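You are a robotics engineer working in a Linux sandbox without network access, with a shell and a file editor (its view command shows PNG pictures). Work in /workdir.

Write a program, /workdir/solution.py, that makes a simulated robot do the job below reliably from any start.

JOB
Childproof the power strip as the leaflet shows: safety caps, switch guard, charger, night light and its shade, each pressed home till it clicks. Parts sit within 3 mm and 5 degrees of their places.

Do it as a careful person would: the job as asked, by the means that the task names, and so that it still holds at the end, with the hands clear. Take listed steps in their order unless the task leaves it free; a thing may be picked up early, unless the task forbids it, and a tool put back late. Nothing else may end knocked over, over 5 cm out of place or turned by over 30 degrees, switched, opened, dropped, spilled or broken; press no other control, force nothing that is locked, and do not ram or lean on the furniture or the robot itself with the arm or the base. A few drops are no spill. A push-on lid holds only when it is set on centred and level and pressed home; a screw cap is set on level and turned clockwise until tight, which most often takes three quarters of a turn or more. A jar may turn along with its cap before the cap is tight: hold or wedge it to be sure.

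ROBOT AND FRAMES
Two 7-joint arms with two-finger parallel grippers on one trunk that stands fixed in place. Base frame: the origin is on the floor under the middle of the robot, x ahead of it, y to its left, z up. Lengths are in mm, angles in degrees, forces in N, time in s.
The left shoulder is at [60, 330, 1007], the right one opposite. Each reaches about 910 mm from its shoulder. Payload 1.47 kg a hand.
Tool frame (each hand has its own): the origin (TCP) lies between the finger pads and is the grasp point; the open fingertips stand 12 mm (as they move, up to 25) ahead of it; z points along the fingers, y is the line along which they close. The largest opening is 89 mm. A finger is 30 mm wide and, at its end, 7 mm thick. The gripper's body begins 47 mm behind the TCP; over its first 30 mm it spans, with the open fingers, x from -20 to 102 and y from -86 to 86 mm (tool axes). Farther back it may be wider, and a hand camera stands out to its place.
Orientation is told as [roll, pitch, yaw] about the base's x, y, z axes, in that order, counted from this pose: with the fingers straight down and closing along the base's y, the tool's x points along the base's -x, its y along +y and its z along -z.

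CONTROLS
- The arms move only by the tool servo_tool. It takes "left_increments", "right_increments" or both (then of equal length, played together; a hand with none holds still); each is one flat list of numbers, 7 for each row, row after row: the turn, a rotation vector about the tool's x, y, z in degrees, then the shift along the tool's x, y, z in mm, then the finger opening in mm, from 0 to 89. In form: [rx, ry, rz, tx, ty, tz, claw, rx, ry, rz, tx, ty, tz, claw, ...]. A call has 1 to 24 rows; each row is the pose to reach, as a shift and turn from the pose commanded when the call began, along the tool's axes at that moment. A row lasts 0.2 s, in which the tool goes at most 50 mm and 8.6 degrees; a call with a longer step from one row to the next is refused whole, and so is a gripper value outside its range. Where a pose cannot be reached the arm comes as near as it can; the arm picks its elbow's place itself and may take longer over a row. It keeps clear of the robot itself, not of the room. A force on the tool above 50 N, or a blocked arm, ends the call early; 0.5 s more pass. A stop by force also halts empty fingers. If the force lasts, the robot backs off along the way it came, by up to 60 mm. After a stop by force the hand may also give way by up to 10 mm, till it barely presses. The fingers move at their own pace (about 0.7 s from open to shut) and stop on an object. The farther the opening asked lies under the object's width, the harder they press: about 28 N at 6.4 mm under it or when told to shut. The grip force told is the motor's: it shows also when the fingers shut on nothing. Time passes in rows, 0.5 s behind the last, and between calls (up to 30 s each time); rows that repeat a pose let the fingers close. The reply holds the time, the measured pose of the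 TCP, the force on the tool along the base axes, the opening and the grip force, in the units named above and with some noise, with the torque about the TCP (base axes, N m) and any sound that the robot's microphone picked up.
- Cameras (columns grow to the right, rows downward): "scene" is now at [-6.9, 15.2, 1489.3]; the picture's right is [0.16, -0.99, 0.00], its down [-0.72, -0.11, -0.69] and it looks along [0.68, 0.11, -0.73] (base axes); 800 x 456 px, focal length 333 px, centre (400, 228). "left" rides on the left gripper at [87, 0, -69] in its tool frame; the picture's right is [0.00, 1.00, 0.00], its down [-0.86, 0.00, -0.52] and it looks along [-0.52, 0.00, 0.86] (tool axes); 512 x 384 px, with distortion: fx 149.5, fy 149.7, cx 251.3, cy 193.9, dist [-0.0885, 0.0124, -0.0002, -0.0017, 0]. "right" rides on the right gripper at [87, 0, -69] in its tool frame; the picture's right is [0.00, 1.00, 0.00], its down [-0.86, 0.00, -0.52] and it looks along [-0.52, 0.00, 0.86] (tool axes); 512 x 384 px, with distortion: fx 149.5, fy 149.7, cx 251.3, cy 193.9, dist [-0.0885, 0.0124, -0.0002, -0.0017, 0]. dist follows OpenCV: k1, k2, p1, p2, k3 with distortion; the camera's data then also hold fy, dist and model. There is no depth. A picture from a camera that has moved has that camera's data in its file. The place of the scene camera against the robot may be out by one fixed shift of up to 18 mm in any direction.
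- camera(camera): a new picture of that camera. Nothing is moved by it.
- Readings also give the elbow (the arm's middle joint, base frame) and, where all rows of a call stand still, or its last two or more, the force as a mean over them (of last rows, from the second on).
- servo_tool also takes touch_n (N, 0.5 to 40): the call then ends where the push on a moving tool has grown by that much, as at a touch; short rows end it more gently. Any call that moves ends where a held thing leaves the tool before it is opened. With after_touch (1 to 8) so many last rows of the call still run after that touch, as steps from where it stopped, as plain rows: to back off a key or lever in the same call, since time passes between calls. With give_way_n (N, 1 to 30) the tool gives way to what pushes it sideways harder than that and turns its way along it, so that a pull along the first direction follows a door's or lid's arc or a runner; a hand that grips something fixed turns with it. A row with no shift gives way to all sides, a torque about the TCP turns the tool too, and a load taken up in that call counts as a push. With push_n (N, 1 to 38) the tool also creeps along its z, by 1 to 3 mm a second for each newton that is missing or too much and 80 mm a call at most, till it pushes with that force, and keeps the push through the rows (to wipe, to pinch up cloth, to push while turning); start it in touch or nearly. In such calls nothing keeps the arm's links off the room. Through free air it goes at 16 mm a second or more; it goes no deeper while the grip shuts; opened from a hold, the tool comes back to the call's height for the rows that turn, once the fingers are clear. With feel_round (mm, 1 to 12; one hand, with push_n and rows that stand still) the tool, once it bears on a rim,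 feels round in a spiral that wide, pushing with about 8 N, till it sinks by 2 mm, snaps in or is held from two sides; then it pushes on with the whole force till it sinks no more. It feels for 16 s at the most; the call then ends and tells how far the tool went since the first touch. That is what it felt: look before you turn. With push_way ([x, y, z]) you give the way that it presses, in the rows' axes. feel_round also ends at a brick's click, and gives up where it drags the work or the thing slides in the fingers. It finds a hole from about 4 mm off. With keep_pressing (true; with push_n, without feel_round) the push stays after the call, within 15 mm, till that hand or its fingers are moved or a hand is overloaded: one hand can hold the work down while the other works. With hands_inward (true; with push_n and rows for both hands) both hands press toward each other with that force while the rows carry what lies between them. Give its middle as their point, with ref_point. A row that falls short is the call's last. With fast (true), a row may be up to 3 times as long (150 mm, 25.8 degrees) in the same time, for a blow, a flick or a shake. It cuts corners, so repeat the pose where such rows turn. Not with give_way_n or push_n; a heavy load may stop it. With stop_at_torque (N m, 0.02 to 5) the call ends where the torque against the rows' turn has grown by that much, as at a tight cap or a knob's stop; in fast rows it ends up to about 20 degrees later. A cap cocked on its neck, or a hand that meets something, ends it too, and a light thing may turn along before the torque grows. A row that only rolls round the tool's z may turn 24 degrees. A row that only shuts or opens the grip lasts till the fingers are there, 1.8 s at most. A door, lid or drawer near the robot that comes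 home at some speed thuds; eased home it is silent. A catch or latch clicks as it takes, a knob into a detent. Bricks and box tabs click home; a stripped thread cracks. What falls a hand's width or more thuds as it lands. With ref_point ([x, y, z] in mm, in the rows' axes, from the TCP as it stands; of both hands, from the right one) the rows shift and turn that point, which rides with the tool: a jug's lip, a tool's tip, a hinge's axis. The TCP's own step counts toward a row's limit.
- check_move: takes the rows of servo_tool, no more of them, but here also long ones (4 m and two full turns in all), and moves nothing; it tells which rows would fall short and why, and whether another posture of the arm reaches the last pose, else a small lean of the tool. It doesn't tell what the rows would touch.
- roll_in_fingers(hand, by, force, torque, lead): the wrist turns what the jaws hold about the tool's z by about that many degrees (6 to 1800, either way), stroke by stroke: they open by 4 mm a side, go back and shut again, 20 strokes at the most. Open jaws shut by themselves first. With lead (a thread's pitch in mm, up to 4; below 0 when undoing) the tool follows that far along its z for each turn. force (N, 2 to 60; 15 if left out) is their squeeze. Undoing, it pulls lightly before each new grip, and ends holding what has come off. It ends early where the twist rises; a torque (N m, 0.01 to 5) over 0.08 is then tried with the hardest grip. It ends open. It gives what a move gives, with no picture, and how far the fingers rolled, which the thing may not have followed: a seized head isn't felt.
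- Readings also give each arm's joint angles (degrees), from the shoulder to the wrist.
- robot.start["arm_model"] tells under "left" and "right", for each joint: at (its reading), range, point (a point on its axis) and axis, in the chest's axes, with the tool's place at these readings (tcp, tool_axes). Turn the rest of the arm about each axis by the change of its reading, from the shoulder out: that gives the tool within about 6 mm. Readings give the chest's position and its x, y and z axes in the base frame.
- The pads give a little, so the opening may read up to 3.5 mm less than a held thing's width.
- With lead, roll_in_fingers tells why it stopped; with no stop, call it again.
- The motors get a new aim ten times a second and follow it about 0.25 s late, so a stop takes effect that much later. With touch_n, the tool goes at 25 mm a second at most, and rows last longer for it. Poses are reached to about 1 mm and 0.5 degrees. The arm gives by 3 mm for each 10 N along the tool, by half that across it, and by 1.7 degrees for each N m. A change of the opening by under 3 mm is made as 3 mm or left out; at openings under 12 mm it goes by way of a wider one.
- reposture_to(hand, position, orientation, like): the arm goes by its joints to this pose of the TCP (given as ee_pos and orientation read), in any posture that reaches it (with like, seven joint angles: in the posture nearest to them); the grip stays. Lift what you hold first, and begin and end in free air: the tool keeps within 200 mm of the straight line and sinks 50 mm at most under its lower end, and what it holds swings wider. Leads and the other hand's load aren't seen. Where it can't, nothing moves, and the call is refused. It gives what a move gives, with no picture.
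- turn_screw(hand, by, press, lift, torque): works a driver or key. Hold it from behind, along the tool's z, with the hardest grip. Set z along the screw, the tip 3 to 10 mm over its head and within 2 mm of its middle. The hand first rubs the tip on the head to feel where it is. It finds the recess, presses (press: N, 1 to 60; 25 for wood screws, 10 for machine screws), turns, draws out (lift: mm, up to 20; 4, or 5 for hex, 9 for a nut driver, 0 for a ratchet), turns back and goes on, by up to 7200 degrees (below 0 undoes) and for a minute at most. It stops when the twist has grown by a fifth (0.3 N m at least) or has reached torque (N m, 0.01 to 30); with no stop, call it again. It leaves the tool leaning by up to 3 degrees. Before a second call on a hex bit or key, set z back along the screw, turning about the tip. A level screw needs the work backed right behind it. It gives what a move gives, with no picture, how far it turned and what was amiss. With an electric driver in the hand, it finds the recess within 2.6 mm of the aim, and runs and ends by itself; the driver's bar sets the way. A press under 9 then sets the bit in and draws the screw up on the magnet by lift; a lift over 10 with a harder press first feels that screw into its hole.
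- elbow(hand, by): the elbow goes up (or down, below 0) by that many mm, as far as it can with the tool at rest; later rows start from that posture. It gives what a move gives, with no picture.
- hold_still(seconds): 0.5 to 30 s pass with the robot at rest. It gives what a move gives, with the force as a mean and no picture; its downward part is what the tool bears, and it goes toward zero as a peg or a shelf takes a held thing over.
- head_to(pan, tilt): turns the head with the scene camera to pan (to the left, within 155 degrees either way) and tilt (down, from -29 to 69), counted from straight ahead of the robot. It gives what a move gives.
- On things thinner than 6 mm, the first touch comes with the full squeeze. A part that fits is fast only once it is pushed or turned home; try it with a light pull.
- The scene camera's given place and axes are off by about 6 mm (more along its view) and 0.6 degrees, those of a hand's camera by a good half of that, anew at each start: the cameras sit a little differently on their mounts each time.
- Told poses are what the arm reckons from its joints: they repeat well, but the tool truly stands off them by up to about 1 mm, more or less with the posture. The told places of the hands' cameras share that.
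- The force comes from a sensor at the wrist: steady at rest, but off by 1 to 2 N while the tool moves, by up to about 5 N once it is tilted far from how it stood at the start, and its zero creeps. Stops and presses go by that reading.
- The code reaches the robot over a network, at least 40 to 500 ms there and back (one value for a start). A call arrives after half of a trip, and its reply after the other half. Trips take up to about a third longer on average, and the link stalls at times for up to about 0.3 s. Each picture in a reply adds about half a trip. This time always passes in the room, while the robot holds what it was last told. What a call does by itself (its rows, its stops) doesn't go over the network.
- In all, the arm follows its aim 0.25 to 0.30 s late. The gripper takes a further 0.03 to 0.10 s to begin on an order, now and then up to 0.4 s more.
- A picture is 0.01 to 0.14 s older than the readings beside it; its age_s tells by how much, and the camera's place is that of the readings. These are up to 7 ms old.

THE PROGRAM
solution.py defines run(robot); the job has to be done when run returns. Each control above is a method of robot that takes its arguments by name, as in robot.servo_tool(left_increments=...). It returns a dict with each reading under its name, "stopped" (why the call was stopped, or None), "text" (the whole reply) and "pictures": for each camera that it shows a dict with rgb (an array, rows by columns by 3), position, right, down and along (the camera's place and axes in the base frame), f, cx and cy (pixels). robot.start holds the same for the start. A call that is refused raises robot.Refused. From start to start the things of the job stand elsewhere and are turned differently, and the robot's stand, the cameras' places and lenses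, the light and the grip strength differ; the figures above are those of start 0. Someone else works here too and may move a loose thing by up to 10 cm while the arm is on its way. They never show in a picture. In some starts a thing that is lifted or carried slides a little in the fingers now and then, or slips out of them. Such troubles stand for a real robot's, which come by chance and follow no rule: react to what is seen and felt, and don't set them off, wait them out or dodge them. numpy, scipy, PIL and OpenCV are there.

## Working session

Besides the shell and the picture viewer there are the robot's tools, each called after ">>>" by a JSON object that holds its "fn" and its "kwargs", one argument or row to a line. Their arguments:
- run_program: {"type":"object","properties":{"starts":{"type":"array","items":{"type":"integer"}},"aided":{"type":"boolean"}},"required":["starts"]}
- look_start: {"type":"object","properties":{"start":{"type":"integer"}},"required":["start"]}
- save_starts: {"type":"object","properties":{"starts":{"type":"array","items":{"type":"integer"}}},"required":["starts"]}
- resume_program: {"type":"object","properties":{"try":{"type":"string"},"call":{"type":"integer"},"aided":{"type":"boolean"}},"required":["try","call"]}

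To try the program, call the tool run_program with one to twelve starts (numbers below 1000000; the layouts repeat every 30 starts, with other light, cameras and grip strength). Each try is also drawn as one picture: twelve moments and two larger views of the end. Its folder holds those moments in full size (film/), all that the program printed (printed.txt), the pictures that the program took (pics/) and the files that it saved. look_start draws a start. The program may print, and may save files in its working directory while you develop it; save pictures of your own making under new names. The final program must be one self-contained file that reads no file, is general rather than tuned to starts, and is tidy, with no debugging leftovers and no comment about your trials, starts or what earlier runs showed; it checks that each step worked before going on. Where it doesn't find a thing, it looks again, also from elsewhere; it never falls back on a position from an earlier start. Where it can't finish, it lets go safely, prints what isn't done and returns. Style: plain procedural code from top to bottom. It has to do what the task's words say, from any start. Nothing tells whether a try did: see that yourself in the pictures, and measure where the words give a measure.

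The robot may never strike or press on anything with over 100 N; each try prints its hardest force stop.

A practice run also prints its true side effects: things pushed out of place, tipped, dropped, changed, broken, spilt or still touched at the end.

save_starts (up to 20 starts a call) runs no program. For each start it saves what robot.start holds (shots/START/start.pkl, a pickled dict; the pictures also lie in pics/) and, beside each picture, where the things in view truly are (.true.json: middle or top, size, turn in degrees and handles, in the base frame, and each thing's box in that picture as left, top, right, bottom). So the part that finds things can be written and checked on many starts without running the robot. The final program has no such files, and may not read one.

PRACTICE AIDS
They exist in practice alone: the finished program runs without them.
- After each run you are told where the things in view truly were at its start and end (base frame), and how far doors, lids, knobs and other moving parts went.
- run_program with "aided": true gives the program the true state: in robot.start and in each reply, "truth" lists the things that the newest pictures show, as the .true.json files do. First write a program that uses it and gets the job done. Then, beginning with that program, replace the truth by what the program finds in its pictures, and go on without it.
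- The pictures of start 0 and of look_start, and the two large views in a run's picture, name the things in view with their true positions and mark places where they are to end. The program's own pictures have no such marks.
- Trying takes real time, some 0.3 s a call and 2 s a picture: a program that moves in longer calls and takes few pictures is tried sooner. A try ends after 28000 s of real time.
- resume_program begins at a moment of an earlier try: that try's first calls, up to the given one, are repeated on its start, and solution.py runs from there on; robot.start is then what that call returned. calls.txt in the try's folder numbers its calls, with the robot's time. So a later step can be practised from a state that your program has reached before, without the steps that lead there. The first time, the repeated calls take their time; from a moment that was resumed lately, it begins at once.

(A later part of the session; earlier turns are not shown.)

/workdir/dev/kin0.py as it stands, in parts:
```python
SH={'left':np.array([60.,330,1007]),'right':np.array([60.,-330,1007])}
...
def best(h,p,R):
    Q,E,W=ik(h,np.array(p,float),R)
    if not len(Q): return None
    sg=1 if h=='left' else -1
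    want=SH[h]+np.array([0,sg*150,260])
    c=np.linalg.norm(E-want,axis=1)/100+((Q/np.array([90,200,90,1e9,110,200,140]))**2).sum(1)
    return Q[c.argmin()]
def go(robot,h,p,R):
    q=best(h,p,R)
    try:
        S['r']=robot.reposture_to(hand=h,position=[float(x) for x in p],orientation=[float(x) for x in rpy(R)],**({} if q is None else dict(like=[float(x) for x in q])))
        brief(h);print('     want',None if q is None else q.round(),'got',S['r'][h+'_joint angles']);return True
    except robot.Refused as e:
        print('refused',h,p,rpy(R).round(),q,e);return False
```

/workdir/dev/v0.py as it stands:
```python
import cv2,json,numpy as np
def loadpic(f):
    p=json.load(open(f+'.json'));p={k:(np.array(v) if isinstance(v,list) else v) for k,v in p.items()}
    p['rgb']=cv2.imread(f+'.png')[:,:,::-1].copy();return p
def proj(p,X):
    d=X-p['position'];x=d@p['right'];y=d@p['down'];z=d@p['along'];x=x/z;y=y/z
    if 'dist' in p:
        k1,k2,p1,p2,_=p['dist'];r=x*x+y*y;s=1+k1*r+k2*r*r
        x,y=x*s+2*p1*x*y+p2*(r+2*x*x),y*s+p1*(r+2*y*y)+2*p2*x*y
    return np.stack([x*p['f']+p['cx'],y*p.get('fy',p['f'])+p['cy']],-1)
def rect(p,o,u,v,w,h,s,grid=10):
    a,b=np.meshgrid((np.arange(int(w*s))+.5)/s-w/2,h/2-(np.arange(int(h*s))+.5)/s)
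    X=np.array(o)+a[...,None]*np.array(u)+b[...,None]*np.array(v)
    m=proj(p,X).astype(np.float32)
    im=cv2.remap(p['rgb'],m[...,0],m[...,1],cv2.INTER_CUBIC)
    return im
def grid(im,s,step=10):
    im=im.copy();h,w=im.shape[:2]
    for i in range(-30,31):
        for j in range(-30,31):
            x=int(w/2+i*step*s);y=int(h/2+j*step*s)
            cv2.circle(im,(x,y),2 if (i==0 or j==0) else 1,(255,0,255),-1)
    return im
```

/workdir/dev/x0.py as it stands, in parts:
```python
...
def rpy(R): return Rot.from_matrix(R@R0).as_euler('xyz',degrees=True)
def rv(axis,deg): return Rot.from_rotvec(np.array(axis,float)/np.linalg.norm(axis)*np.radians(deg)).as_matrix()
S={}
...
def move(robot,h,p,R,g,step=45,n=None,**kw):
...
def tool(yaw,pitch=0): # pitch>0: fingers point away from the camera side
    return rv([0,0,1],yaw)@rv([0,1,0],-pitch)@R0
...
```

View /workdir/pics/a.png

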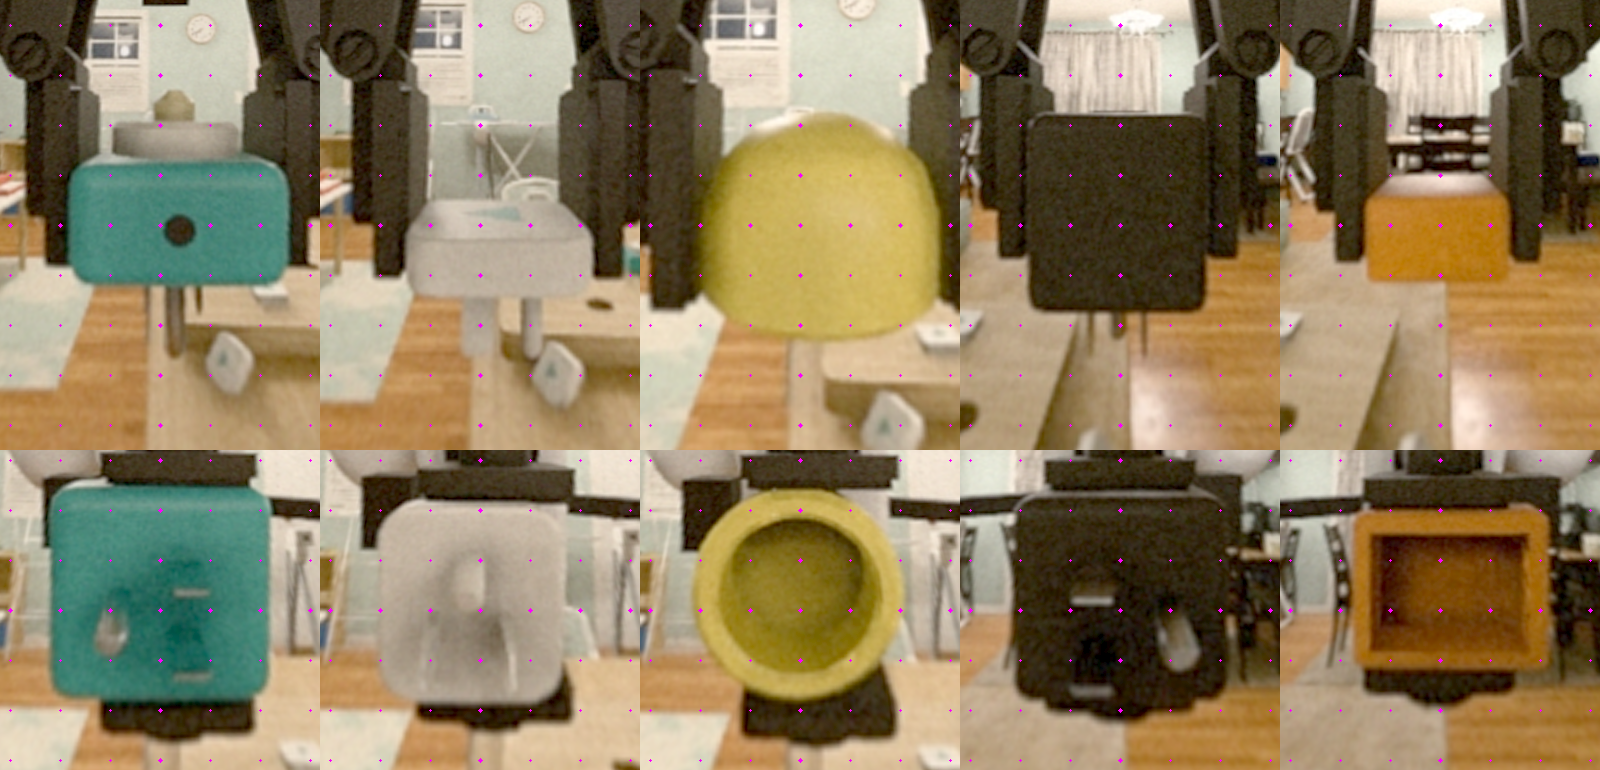

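```bash
cd /workdir; cat dev/x0.py dev/kin0.py > solution.py; cat >> solution.py <<'E'
def run(robot):
    S['r']=robot.start
    P=np.array([450,50,900.])
    go(robot,'left',[450,300,1000],tool(180))
    Rv=np.array([[0,0,1],[1.,0,0],[0,1.,0]]).T
    go(robot,'right',P+[0,-60,70]-Rv@np.array([0,0,250.]),Rv)
    for yaw,gs in ((90,(89,70,55,40,0)),(180,(89,0))):
        go(robot,'left',P,tool(yaw))
        for g in gs:
            move(robot,'left',P,tool(yaw),g);robot.camera(camera='right');robot.camera(camera='left')
    for g in (89,80,70,60,50,40,30,20,0):
        move(robot,'left',[600,347,830],tool(180),g)
        move(robot,'left',[680,347,800],tool(180),g) if 0 else None
        p=np.array([530,310,800.])
        move(robot,'left',p,tool(180),g)
        move(robot,'left',p-[0,0,30],tool(180),g,step=2,touch_n=2)
        print(S['r']['text'][-330:] if g==50 else '')
        move(robot,'left',p,tool(180),g)
    go(robot,'left',[450,300,1000],tool(180))
    go(robot,'right',[450,-300,1000],tool(180))
    for h in ('left','right'):
      sg=1 if h=='left' else -1
      for yaw,pit,z in((180,0,870),(90,0,860),(270,0,860),(180,-25,850),(135,20,850),(225,0,830),(20,0,860)):
        R=tool(yaw,pit);a=rv([0,1,0],12)@np.array([-.52,0,.855]);c=np.array([87,0,-69.])
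        d=(z+69-786)/abs((R@a)[2]);p=np.array([600,14,786])-R@(c+a*d)
        if go(robot,h,p,R): robot.camera(camera=h)
      go(robot,h,[450,300*sg,1000],tool(180))
E
```

```text
(no output)
```

>>> {"fn": "run_program", "kwargs": {
  "starts": [2]
}}

```text
start 2: the program ran to its end; ended at 142 s after 92 calls; force stops 0; side effects: none; picture: runs/006_start2/film.png
truly, at the start (base frame, mm): power strip middle [620.0, 14.0, 767.0], turned 178.0 degrees; outlet safety cap middle [514.0, 214.0, 752.0], turned -156.0 degrees; outlet safety cap middle [569.0, 303.0, 761.0], turned 0.0 degrees; outlet safety cap middle [469.0, -112.0, 752.0], turned -8.0 degrees; outlet safety cap middle [592.0, -235.0, 761.0], turned 178.0 degrees; switch guard middle [707.0, -248.0, 775.0], turned -82.0 degrees; wall charger middle [673.0, -150.0, 777.0], turned -88.0 degrees; plug-in night light middle [649.0, 389.0, 775.0], turned -96.0 degrees; night light shade middle [684.0, 292.0, 782.0], turned -93.0 degrees; left plug parts board middle [601.0, 347.0, 753.0], turned -93.0 degrees
truly, at the end (base frame, mm): power strip middle [620.0, 14.0, 767.0], turned 178.0 degrees; outlet safety cap middle [514.0, 214.0, 752.0], turned -156.0 degrees; outlet safety cap middle [569.0, 303.0, 761.0], turned 0.0 degrees; outlet safety cap middle [469.0, -112.0, 752.0], turned -8.0 degrees; outlet safety cap middle [592.0, -235.0, 761.0], turned 178.0 degrees; switch guard middle [707.0, -248.0, 775.0], turned -82.0 degrees; wall charger middle [673.0, -150.0, 777.0], turned -88.0 degrees; plug-in night light middle [649.0, 389.0, 775.0], turned -96.0 degrees; night light shade middle [684.0, 292.0, 782.0], turned -93.0 degrees; left plug parts board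 middle [601.0, 347.0, 753.0], turned -93.0 degrees; right plug parts board middle [625.0, -192.0, 753.0], turned -94.0 degrees; small laundry bin middle [805.0, -435.0, 777.0], turned -90.0 degrees
, 77.5]
refused left [602.49989896  11.50010104 883.91696164] [  0. -20. 135.] None it found no way there; nothing moved
   104.7 left [566.7, -19.3, 829.1] [-0.2, -0.2, -135.2] F [0.3, -0.4, 0.0] T [0.07, 0.05, 0.0] w 0.0 23.0 stop None {}
     want [ 21.  37.  17.  89. -12.  55.  87.] got [21.0, 37.8, 17.3, 88.7, -12.6, 55.7, 86.9]
   110.0 left [634.8, 27.0, 859.2] [-0.1, 0.1, 19.8] F [-0.1, -0.1, -0.1] T [0.02, -0.02, -0.01] w 0.0 23.0 stop None {}
     want [  12.   44.   23.   75.  -17.   65. -123.] got [11.2, 44.0, 24.6, 75.0, -18.5, 64.9, -122.7]
   114.1 left [449.6, 299.3, 999.8] [0.0, -0.1, -179.9] F [0.1, -0.5, 0.0] T [0.05, 0.02, -0.01] w 0.0 22.5 stop None {}
     want [ 70. -31. -55. 127. -26.  74.  27.] got [65.9, -28.7, -52.1, 127.2, -23.4, 72.9, 24.9]
   116.6 right [566.3, 14.4, 869.8] [0.1, 0.0, 180.0] F [0.3, 0.3, 0.2] T [-0.05, 0.05, 0.0] w 88.8 0.1 stop None {}
     want [ 18.  34.  20.  88. -13.  60.  42.] got [19.1, 34.3, 19.5, 87.7, -12.6, 60.3, 41.8]
   119.5 right [600.2, 51.1, 860.6] [0.1, 0.0, 90.0] F [0.9, 1.1, 0.4] T [-0.16, 0.13, 0.01] w 88.8 0.0 stop None {}
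     want [ 29.  44.  10.  71.  -7.  65. 129.] got [30.2, 44.4, 7.7, 70.6, -5.9, 65.4, 128.2]
   124.2 right [599.8, -23.3, 860.0] [0.0, 0.0, -90.1] F [-0.2, 0.5, -0.1] T [-0.08, -0.02, 0.01] w 88.8 0.0 stop None {}
     want [ 12.  37.  23.  85. -16.  61. -51.] got [11.5, 37.4, 24.0, 85.5, -16.4, 60.6, -50.7]
   127.9 right [537.0, 13.9, 819.9] [0.0, 24.9, -179.7] F [0.3, 0.3, -0.1] T [-0.04, 0.05, -0.01] w 88.8 0.0 stop None {}
     want [ 25.  25.  13. 116. -49.  27.  78.] got [26.6, 25.1, 11.8, 115.8, -47.7, 26.6, 77.1]
   130.1 right [602.8, 11.9, 884.1] [0.1, -20.3, 134.9] F [0.5, 0.5, 0.0] T [-0.07, 0.07, 0.06] w 88.8 0.1 stop None {}
     want [13. 46. 21. 67.  5. 74. 72.] got [13.1, 46.2, 20.5, 67.0, 4.9, 74.8, 71.9]
   132.8 right [566.6, -19.7, 830.5] [0.2, 0.2, -134.8] F [0.4, 0.3, 0.0] T [-0.04, 0.07, 0.01] w 88.8 0.0 stop None {}
     want [ 12.  35.  24.  95. -17.  54.  -3.] got [10.1, 34.9, 26.0, 95.6, -18.4, 53.6, -2.1]
   137.0 right [634.7, 26.5, 860.3] [0.2, 0.0, 20.0] F [0.2, 0.4, 0.2] T [-0.06, 0.03, 0.0] w 88.8 0.1 stop None {}
     want [  18.   51.   25.   63.  -20.   70. -159.] got [17.0, 50.9, 25.9, 63.1, -20.9, 70.1, -158.7]
   141.8 right [449.5, -300.0, 999.8] [0.1, -0.1, -179.9] F [0.3, 0.6, 0.0] T [-0.08, 0.06, 0.01] w 88.8 0.0 stop None {}
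     want [ 70. -31. -55. 127. -26.  74.  27.] got [65.9, -28.6, -52.1, 127.1, -23.3, 73.0, 24.6]
```

```bash
cd /workdir; grep  -e "stop s" runs/006_start2/printed.txt | cut -c1-260; grep -A6 "^chest\|^[a-z ]*: " runs/006_start2/printed.txt | head -12 | cut -c1-250; python3 - <<'E'
import sys,glob,os;sys.path.insert(0,'dev')
from v0 import *
f=[x[:-4] for x in sorted(glob.glob('runs/006_start2/pics/*.png'))[3:]]
print([os.path.basename(x) for x in f])
A=[]
for i in (0,4,8,10):
    p=loadpic(f[i]); im=rect(p,[450,50,1010],[1,0,0],[0,0,1],200,300,2); im=(255*(im/255.)**.7).astype(np.uint8)
    A.append(grid(im,2))
cv2.imwrite('pics/a.png',np.hstack(A)[:,:,::-1])
E
```

```text
   36.4 left [530.4, 309.9, 778.4] [-0.1, -0.1, -179.9] F [0.0, 0.5, 0.3] T [-0.05, 0.01, 0.0] w 88.8 0.1 stop stopped in row 13 (left hand): the force on the tool changed by as much as was asked; the commanded pose now lies on the row's line, as far along as 
   42.6 left [530.5, 310.1, 781.5] [-0.1, -0.1, -179.9] F [-0.1, 0.0, 0.6] T [0.01, 0.03, -0.02] w 79.7 0.1 stop stopped in row 12 (left hand): the force on the tool changed by as much as was asked; the commanded pose now lies on the row's line, as far along a
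   49.5 left [530.7, 310.2, 784.7] [0.0, -0.1, -179.9] F [0.2, 0.1, 0.5] T [-0.01, 0.06, 0.0] w 69.7 0.1 stop stopped in row 10 (left hand): the force on the tool changed by as much as was asked; the commanded pose now lies on the row's line, as far along as t
   56.0 left [530.1, 310.4, 787.0] [0.0, 0.0, 179.7] F [0.1, 0.0, 0.6] T [0.01, 0.02, 0.0] w 59.7 0.0 stop stopped in row 9 (left hand): the force on the tool changed by as much as was asked; the commanded pose now lies on the row's line, as far along as the t
   61.5 left [529.7, 310.1, 789.0] [0.0, 0.0, -179.9] F [0.5, 0.3, 0.0] T [-0.03, 0.05, 0.0] w 49.7 0.1 stop stopped in row 8 (left hand): the force on the tool changed by as much as was asked; the commanded pose now lies on the row's line, as far along as the
   66.9 left [530.5, 309.7, 790.0] [-0.2, 0.2, 179.9] F [-0.3, 0.0, 0.5] T [0.01, 0.0, -0.01] w 39.7 0.0 stop stopped in row 7 (left hand): the force on the tool changed by as much as was asked; the commanded pose now lies on the row's line, as far along as th
   72.1 left [529.7, 309.6, 790.9] [0.2, 0.0, -179.9] F [0.2, 0.1, 0.1] T [0.01, 0.02, 0.0] w 29.7 0.0 stop stopped in row 7 (left hand): the force on the tool changed by as much as was asked; the commanded pose now lies on the row's line, as far along as the 
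   77.3 left [530.2, 310.8, 791.3] [0.1, 0.1, -180.0] F [0.1, -0.2, 0.3] T [0.04, 0.04, 0.01] w 19.7 0.1 stop stopped in row 7 (left hand): the force on the tool changed by as much as was asked; the commanded pose now lies on the row's line, as far along as th
   82.6 left [529.9, 309.6, 790.4] [0.1, 0.0, -179.9] F [0.1, -0.2, 0.1] T [0.03, 0.0, 0.0] w 0.0 23.1 stop stopped in row 7 (left hand): the force on the tool changed by as much as was asked; the commanded pose now lies on the row's line, as far along as the 
chest position: [-0.0, -0.1, 1006.8]
chest axes: [[1.0, 0.0, 0.0], [0.0, 1.0, 0.0], [0.0, 0.0, 1.0]]
head pan, tilt: [5.0, 50.5]
stopped in row 8 (left hand): the force on the tool changed by as much as was asked; the commanded pose now lies on the row's line, as far along as the tool got
   62.4 left [529.9, 310.3, 800.1] [0.0, 0.0, -179.9] F [0.0, -0.1, -0.4] T [0.01, -0.02, -0.01] w 49.7 0.1 stop None {}
   63.5 left [600.3, 347.2, 829.3] [-0.2, -0.3, 180.0] F [0.5, 0.0, -0.1] T [0.0, 0.06, 0.0] w 39.7 0.0 stop None {}
   64.7 left [530.1, 309.6, 800.9] [-0.3, 0.4, 179.9] F [0.1, 0.1, -0.2] T [0.0, 0.0, 0.0] w 39.7 0.0 stop None {}
   66.9 left [530.5, 309.7, 790.0] [-0.2, 0.2, 179.9] F [-0.3, 0.0, 0.5] T [0.01, 0.0, -0.01] w 39.7 0.0 stop stopped in row 7 (left hand): the force on the tool changed by as much as was asked; the commanded pose now lies on the row's line, as far a
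['006_right', '007_left', '010_right', '011_left', '013_right', '014_left', '016_right', '017_left', '020_right', '021_left', '024_right', '025_left', '028_right', '029_left', '080_left', '083_left', '085_left', '088_left', '091_left', '094_left', '098_right', '100_right', '103_right', '105_right', '107_right', '110_right', '112_right']
```

View /workdir/pics/a.png

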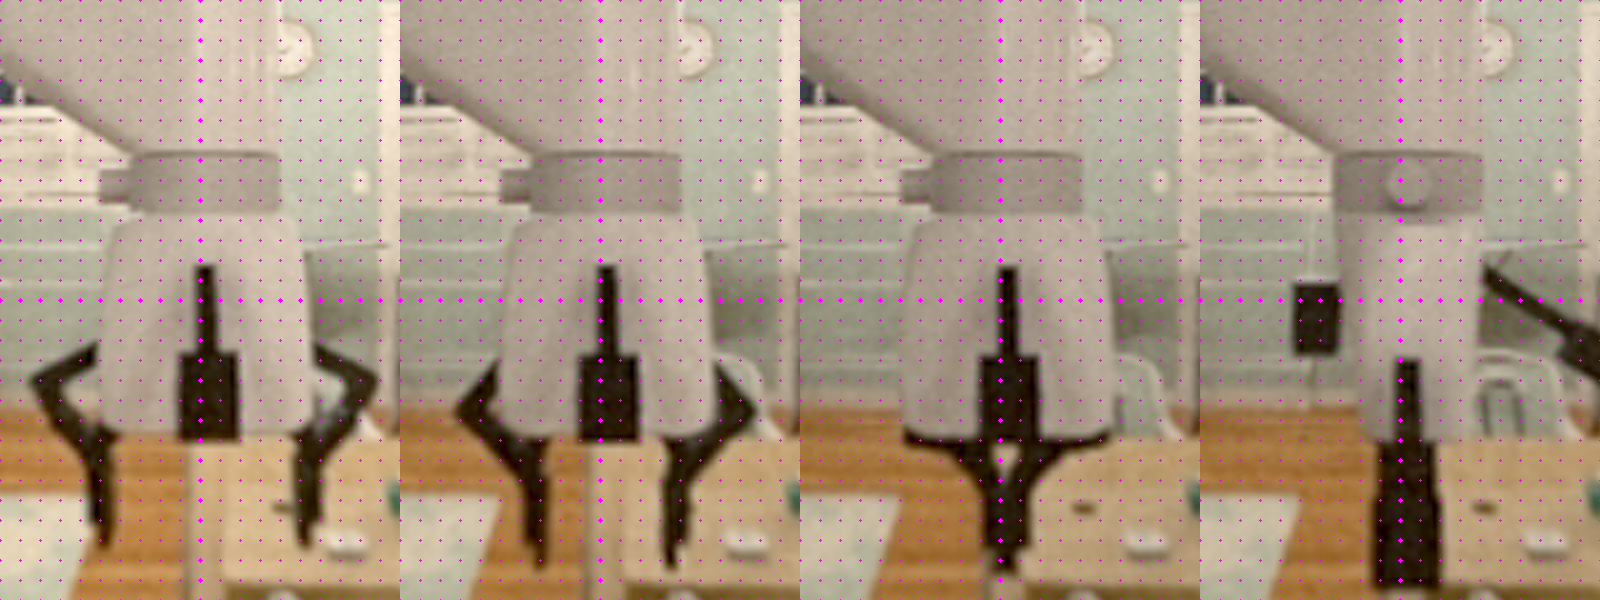

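```bash
cd /workdir; cat > dev/cal0.py <<'E'
import sys,glob,os;sys.path.insert(0,'/workdir/dev')
from v0 import *
from scipy.optimize import least_squares
from scipy.spatial.transform import Rotation as Rot
np.set_printoptions(precision=2,suppress=True,linewidth=160)
def corr(p,c):
    q=dict(p);A=np.array([p['right'],p['down'],p['along']]).T
    q['position']=p['position']+A@c[:3];B=A@Rot.from_rotvec(np.radians(c[3:6])).as_matrix()
    q['right'],q['down'],q['along']=B.T;q['f']=p['f']*(1+c[6]/100);q['fy']=p['fy']*(1+c[6]/100);return q
def world(s,P):
    a=np.radians(s[3]);R=np.array([[np.cos(a),-np.sin(a),0],[np.sin(a),np.cos(a),0],[0,0,1]])
    return P@R.T+s[:3]
# edge samples: outlet idx, side normal, along
E=[(i,j,nx,ny,t) for i in range(3) for j in(-1,1) for nx,ny in((1,0),(-1,0),(0,1),(0,-1)) for t in np.arange(-14,15,4)]
E=np.array(E,float)
def pts(g):
    c=np.stack([-31+g[0]*E[:,0],g[1]*E[:,1],0*E[:,0]],1);n=np.stack([E[:,2],E[:,3],0*E[:,0]],1);t=np.stack([-E[:,3],E[:,2],0*E[:,0]],1)
    return c+n*g[2]+t*E[:,4:5],n,t
def run(files,freeg,freef=False):
    P=[loadpic(f) for f in files];G=[cv2.GaussianBlur(p['rgb'].astype(np.float32).mean(2),(0,0),.6) for p in P]
    x=np.r_[np.zeros(7),620,14,786,178,58,35,22,0]
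    for rng in(8,8,4,2,2):
        M=[]
        for p,g in zip(P,G):
            q=corr(p,x[:7]);X,n,t=pts(x[11:14]);u=proj(q,world(x[7:11],X));tt=proj(q,world(x[7:11],X+t))-u;nn=proj(q,world(x[7:11],X+n))-u
            N=np.stack([tt[:,1],-tt[:,0]],1);N/=np.linalg.norm(N,axis=1)[:,None];N*=np.sign((N*nn).sum(1))[:,None]
            s=np.arange(-rng-1,rng+1.01,.25);m=(u[:,None]+s[None,:,None]*N[:,None]).astype(np.float32)
            pr=cv2.remap(g,m[...,0],m[...,1],cv2.INTER_CUBIC);d=pr[:,:-8]-pr[:,8:];k=d.argmax(1).clip(1,d.shape[1]-2);r=np.arange(len(k))
            a,b,c=d[r,k-1],d[r,k],d[r,k+1];off=s[k+4]+.25*np.clip(.5*(a-c)/(a-2*b+c-1e-6),-1,1)
            ok=(b>25)&(u[:,0]>8)&(u[:,0]<504)&(u[:,1]>8)&(u[:,1]<235)
            M.append((ok,N[ok],u[ok]+off[ok,None]*N[ok]))
        def res(v):
            X=world(v[7:11],pts(v[11:14])[0])
            o=[((proj(corr(p,v[:7]),X[ok])-e)*N).sum(1)+v[14] for p,(ok,N,e) in zip(P,M)]
            return np.r_[np.concatenate(o),(v[11:14]-[58,35,22])*(0.001 if freeg else 100),v[6]*(0.001 if freef else 100)]
        r=least_squares(res,x,loss='cauchy',f_scale=rng/6);x=r.x
    print('cam',x[:7],'strip',x[7:11],'geo',x[11:],'med',np.median(abs(r.fun)))
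    k=0
    for ok,N,e in M:
        f=r.fun[k:k+ok.sum()];k+=ok.sum();w=abs(f)<1.2
        print('   ',ok.sum(),np.linalg.lstsq(N[w],f[w],rcond=None)[0],end='')
    print();return x,P
if __name__=='__main__':
    f=[x[:-4] for x in sorted(glob.glob('runs/006_start2/pics/*.png'))[3:]]
    for fs in (f[14:20],f[20:]):
        run(fs,True);run(fs,True,True);run(fs[:3],False);x,P=run(fs,False)
    a=np.radians(x[10]);u=np.array([np.cos(a),np.sin(a),0]);v=np.array([-np.sin(a),np.cos(a),0])
    A=[np.mean([rect(corr(p,x[:7]),x[7:10]+u*27+v*j*35,u,v,50,50,12) for p in P[:3] for j in(-1,1)],0).astype(np.uint8)]
    A+=[rect(corr(P[i],x[:7]),x[7:10]-u*88,u,v,60,60,10) for i in(1,2)]
    cv2.imwrite('pics/a.png',np.hstack([grid(A[0],12,5),grid(A[1],10,5)[:,50:550],grid(A[2],10,5)[:,50:550]])[:,:,::-1])
E
python3 dev/cal0.py
```

```text
cam [ 0.55  3.13  2.34 -0.   -0.26  0.38  0.  ] strip [619.27  13.5  786.56 177.14] geo [56.1  34.01 21.09  0.24] med 0.11042767192044112
    192 [0.09 0.08]    192 [ 0.07 -0.14]    192 [-0.09 -0.18]    164 [-0.1  -0.01]    177 [0.06 0.03]    186 [-0.08  0.27]
cam [ 0.53  3.06  2.35  0.   -0.25  0.35  0.23] strip [619.16  13.51 786.54 177.17] geo [55.98 33.94 21.08  0.2 ] med 0.11096244315808823
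    192 [0.08 0.08]    192 [ 0.07 -0.14]    192 [-0.08 -0.19]    164 [-0.1  -0.01]    177 [0.06 0.04]    186 [-0.08  0.27]
cam [ -4.38  52.63 -82.37   0.04   2.81  -4.75   0.  ] strip [621.    15.73 879.63 183.13] geo [58.   35.2  22.    0.06] med 0.064074863663284
    192 [-0.01  0.02]    192 [ 0.   -0.02]    192 [ 0.   -0.01]
cam [ 0.57  4.25 -1.55  0.07 -0.33  0.63 -0.  ] strip [620.67  13.38 786.71 176.87] geo [57.66 35.   22.   -0.1 ] med 0.14831375858050977
    192 [0.08 0.07]    192 [ 0.07 -0.13]    192 [-0.09 -0.21]    165 [-0.12 -0.02]    178 [0.04 0.05]    186 [-0.05  0.27]
cam [-2.83  0.2   4.57 -0.18 -0.19  0.07  0.  ] strip [618.95  13.29 786.29 177.21] geo [55.9  33.91 21.01  0.24] med 0.09527915731100825
    192 [-0.09 -0.  ]    192 [-0.04  0.07]    192 [-0.07 -0.12]    163 [0.03 0.01]    192 [0.22 0.03]    183 [ 0.09 -0.01]    192 [-0.06  0.06]
cam [-2.84  0.13  4.53 -0.18 -0.17  0.04  0.34] strip [618.81  13.31 786.28 177.25] geo [55.75 33.82 20.99  0.2 ] med 0.09092307905803407
    192 [-0.09 -0.01]    192 [-0.04  0.06]    192 [-0.07 -0.13]    163 [0.03 0.  ]    192 [0.22 0.01]    183 [0.09 0.01]    192 [-0.05  0.06]
cam [-3.48 -2.99  6.56 -0.14  0.03 -0.14  0.  ] strip [620.81  13.26 777.56 177.48] geo [58.   35.18 22.    0.06] med 0.07601233055334887
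    192 [0.   0.02]    192 [0.   0.02]    192 [-0.01 -0.04]
cam [-2.97  1.29  0.09 -0.16 -0.2   0.18 -0.  ] strip [620.51  13.21 786.49 177.09] geo [57.64 35.   22.   -0.1 ] med 0.1392267703141356
    192 [-0.07 -0.02]    192 [-0.04  0.06]    192 [-0.05 -0.14]    164 [ 0.02 -0.04]    192 [0.21 0.04]    184 [0.11 0.02]    192 [-0.01  0.05]
```

View /workdir/pics/a.png

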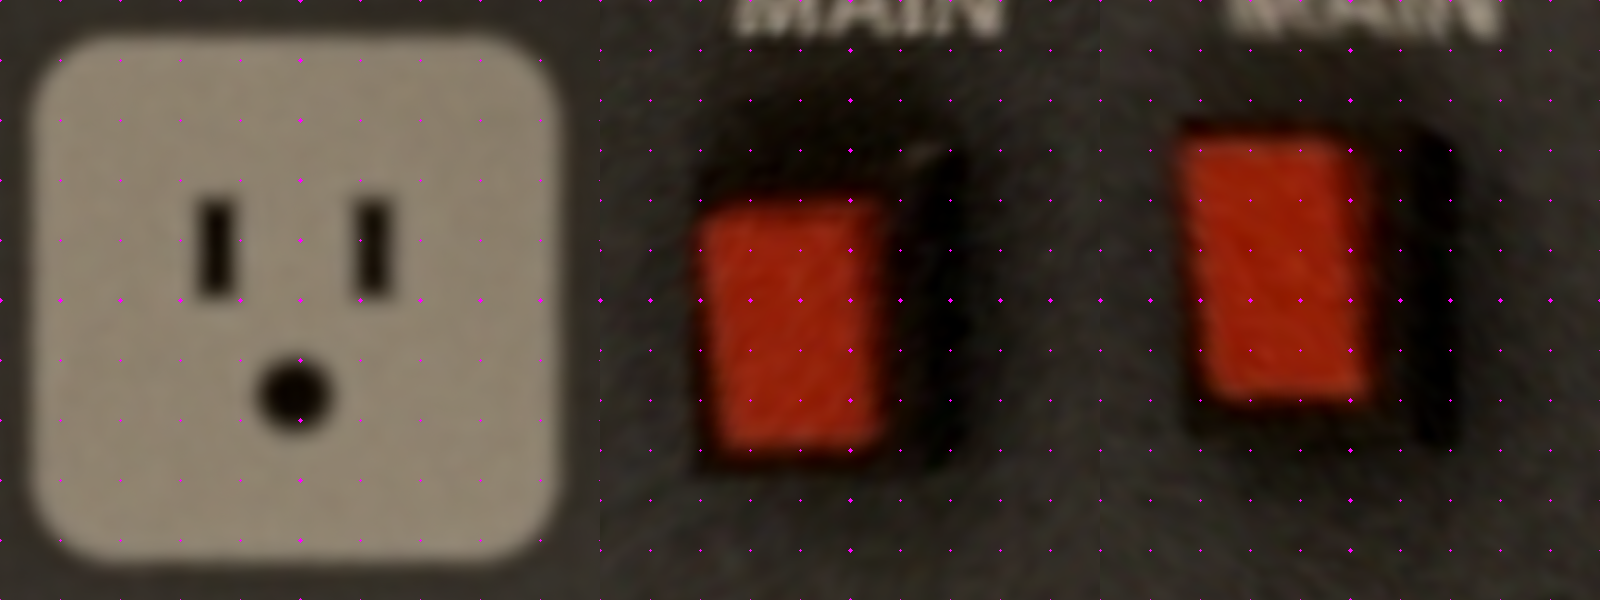

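```bash
cd /workdir; cat dev/x0.py dev/kin0.py > solution.py; cat >> solution.py <<'E'
def brief(h): pass
L=[];T={}
def snap(robot,c,tag):
    r=robot.camera(camera=c);p=r['pictures'][c]
    for t in r['truth']: T[(t['name'],tuple(t['centre']))]=t
    L.append(dict(tag=tag,cam=c,pic=p,state={k:v for k,v in S['r'].items() if k.startswith(c)},truth=r['truth']))
def go(robot,h,p,R):
    q=best(h,p,R)
    if q is None: return False
    try:
        S['r']=robot.reposture_to(hand=h,position=[float(x) for x in p],orientation=[float(x) for x in rpy(R)],like=[float(x) for x in q]);return True
    except robot.Refused as e:
        print('refused',h,np.round(p),rpy(R).round(),q.round(),e);return False
C=np.array([87,0,-69.])
def run(robot):
    S['r']=robot.start
    for h,sg in(('left',1),('right',-1)): go(robot,h,[330,sg*520,1000],tool(180))
    robot.head_to(pan=0,tilt=48);snap(robot,'scene','scene')
    for h,sg in(('left',1),('right',-1)):
        for x,y in((590,420),(720,400),(720,130),(590,120)):
            R=tool(180,-20)
            if go(robot,h,np.array([x,sg*y,1000])-R@C,R): snap(robot,h,'survey')
        s=[t for t in T.values() if t['name']=='power strip'][0]
        for yaw,pit in((180,-15),(90,0),(270,0),(10,0)):
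            R=tool(yaw,pit);a=rv([0,1,0],12)@np.array([-.52,0,.855])
            c=np.array([s['centre'][0]-15,s['centre'][1],786]);p=c-R@(C+a*175)
            if go(robot,h,p,R): snap(robot,h,'cal')
        for t in list(T.values()):
            c=np.array(t['centre'])
            if max(t['size'])>70 or (c[1]>s['centre'][1])!=(h=='left'): continue
            d=c-SH[h];az=np.degrees(np.arctan2(d[1],d[0]))
            for dy,off in((-40,-5),(40,20)):
                for pit in(0,15,30):
                    R=rv([0,0,1],az)@rv([0,1,0],-pit)@tool(180+dy);a=R@rv([0,1,0],off)@np.array([-.52,0,.855])
                    p=c-R@C-a*100;p=p-a*(845-p[2])/-a[2]
                    if best(h,p+[8,0,0],R) is not None:
                        if go(robot,h,p,R): snap(robot,h,('part',t))
                        break
        go(robot,h,[330,sg*520,1000],tool(180))
    pickle.dump(dict(L=L,T=list(T.values())),open('data.pkl','wb'))
E
```

```text
(no output)
```

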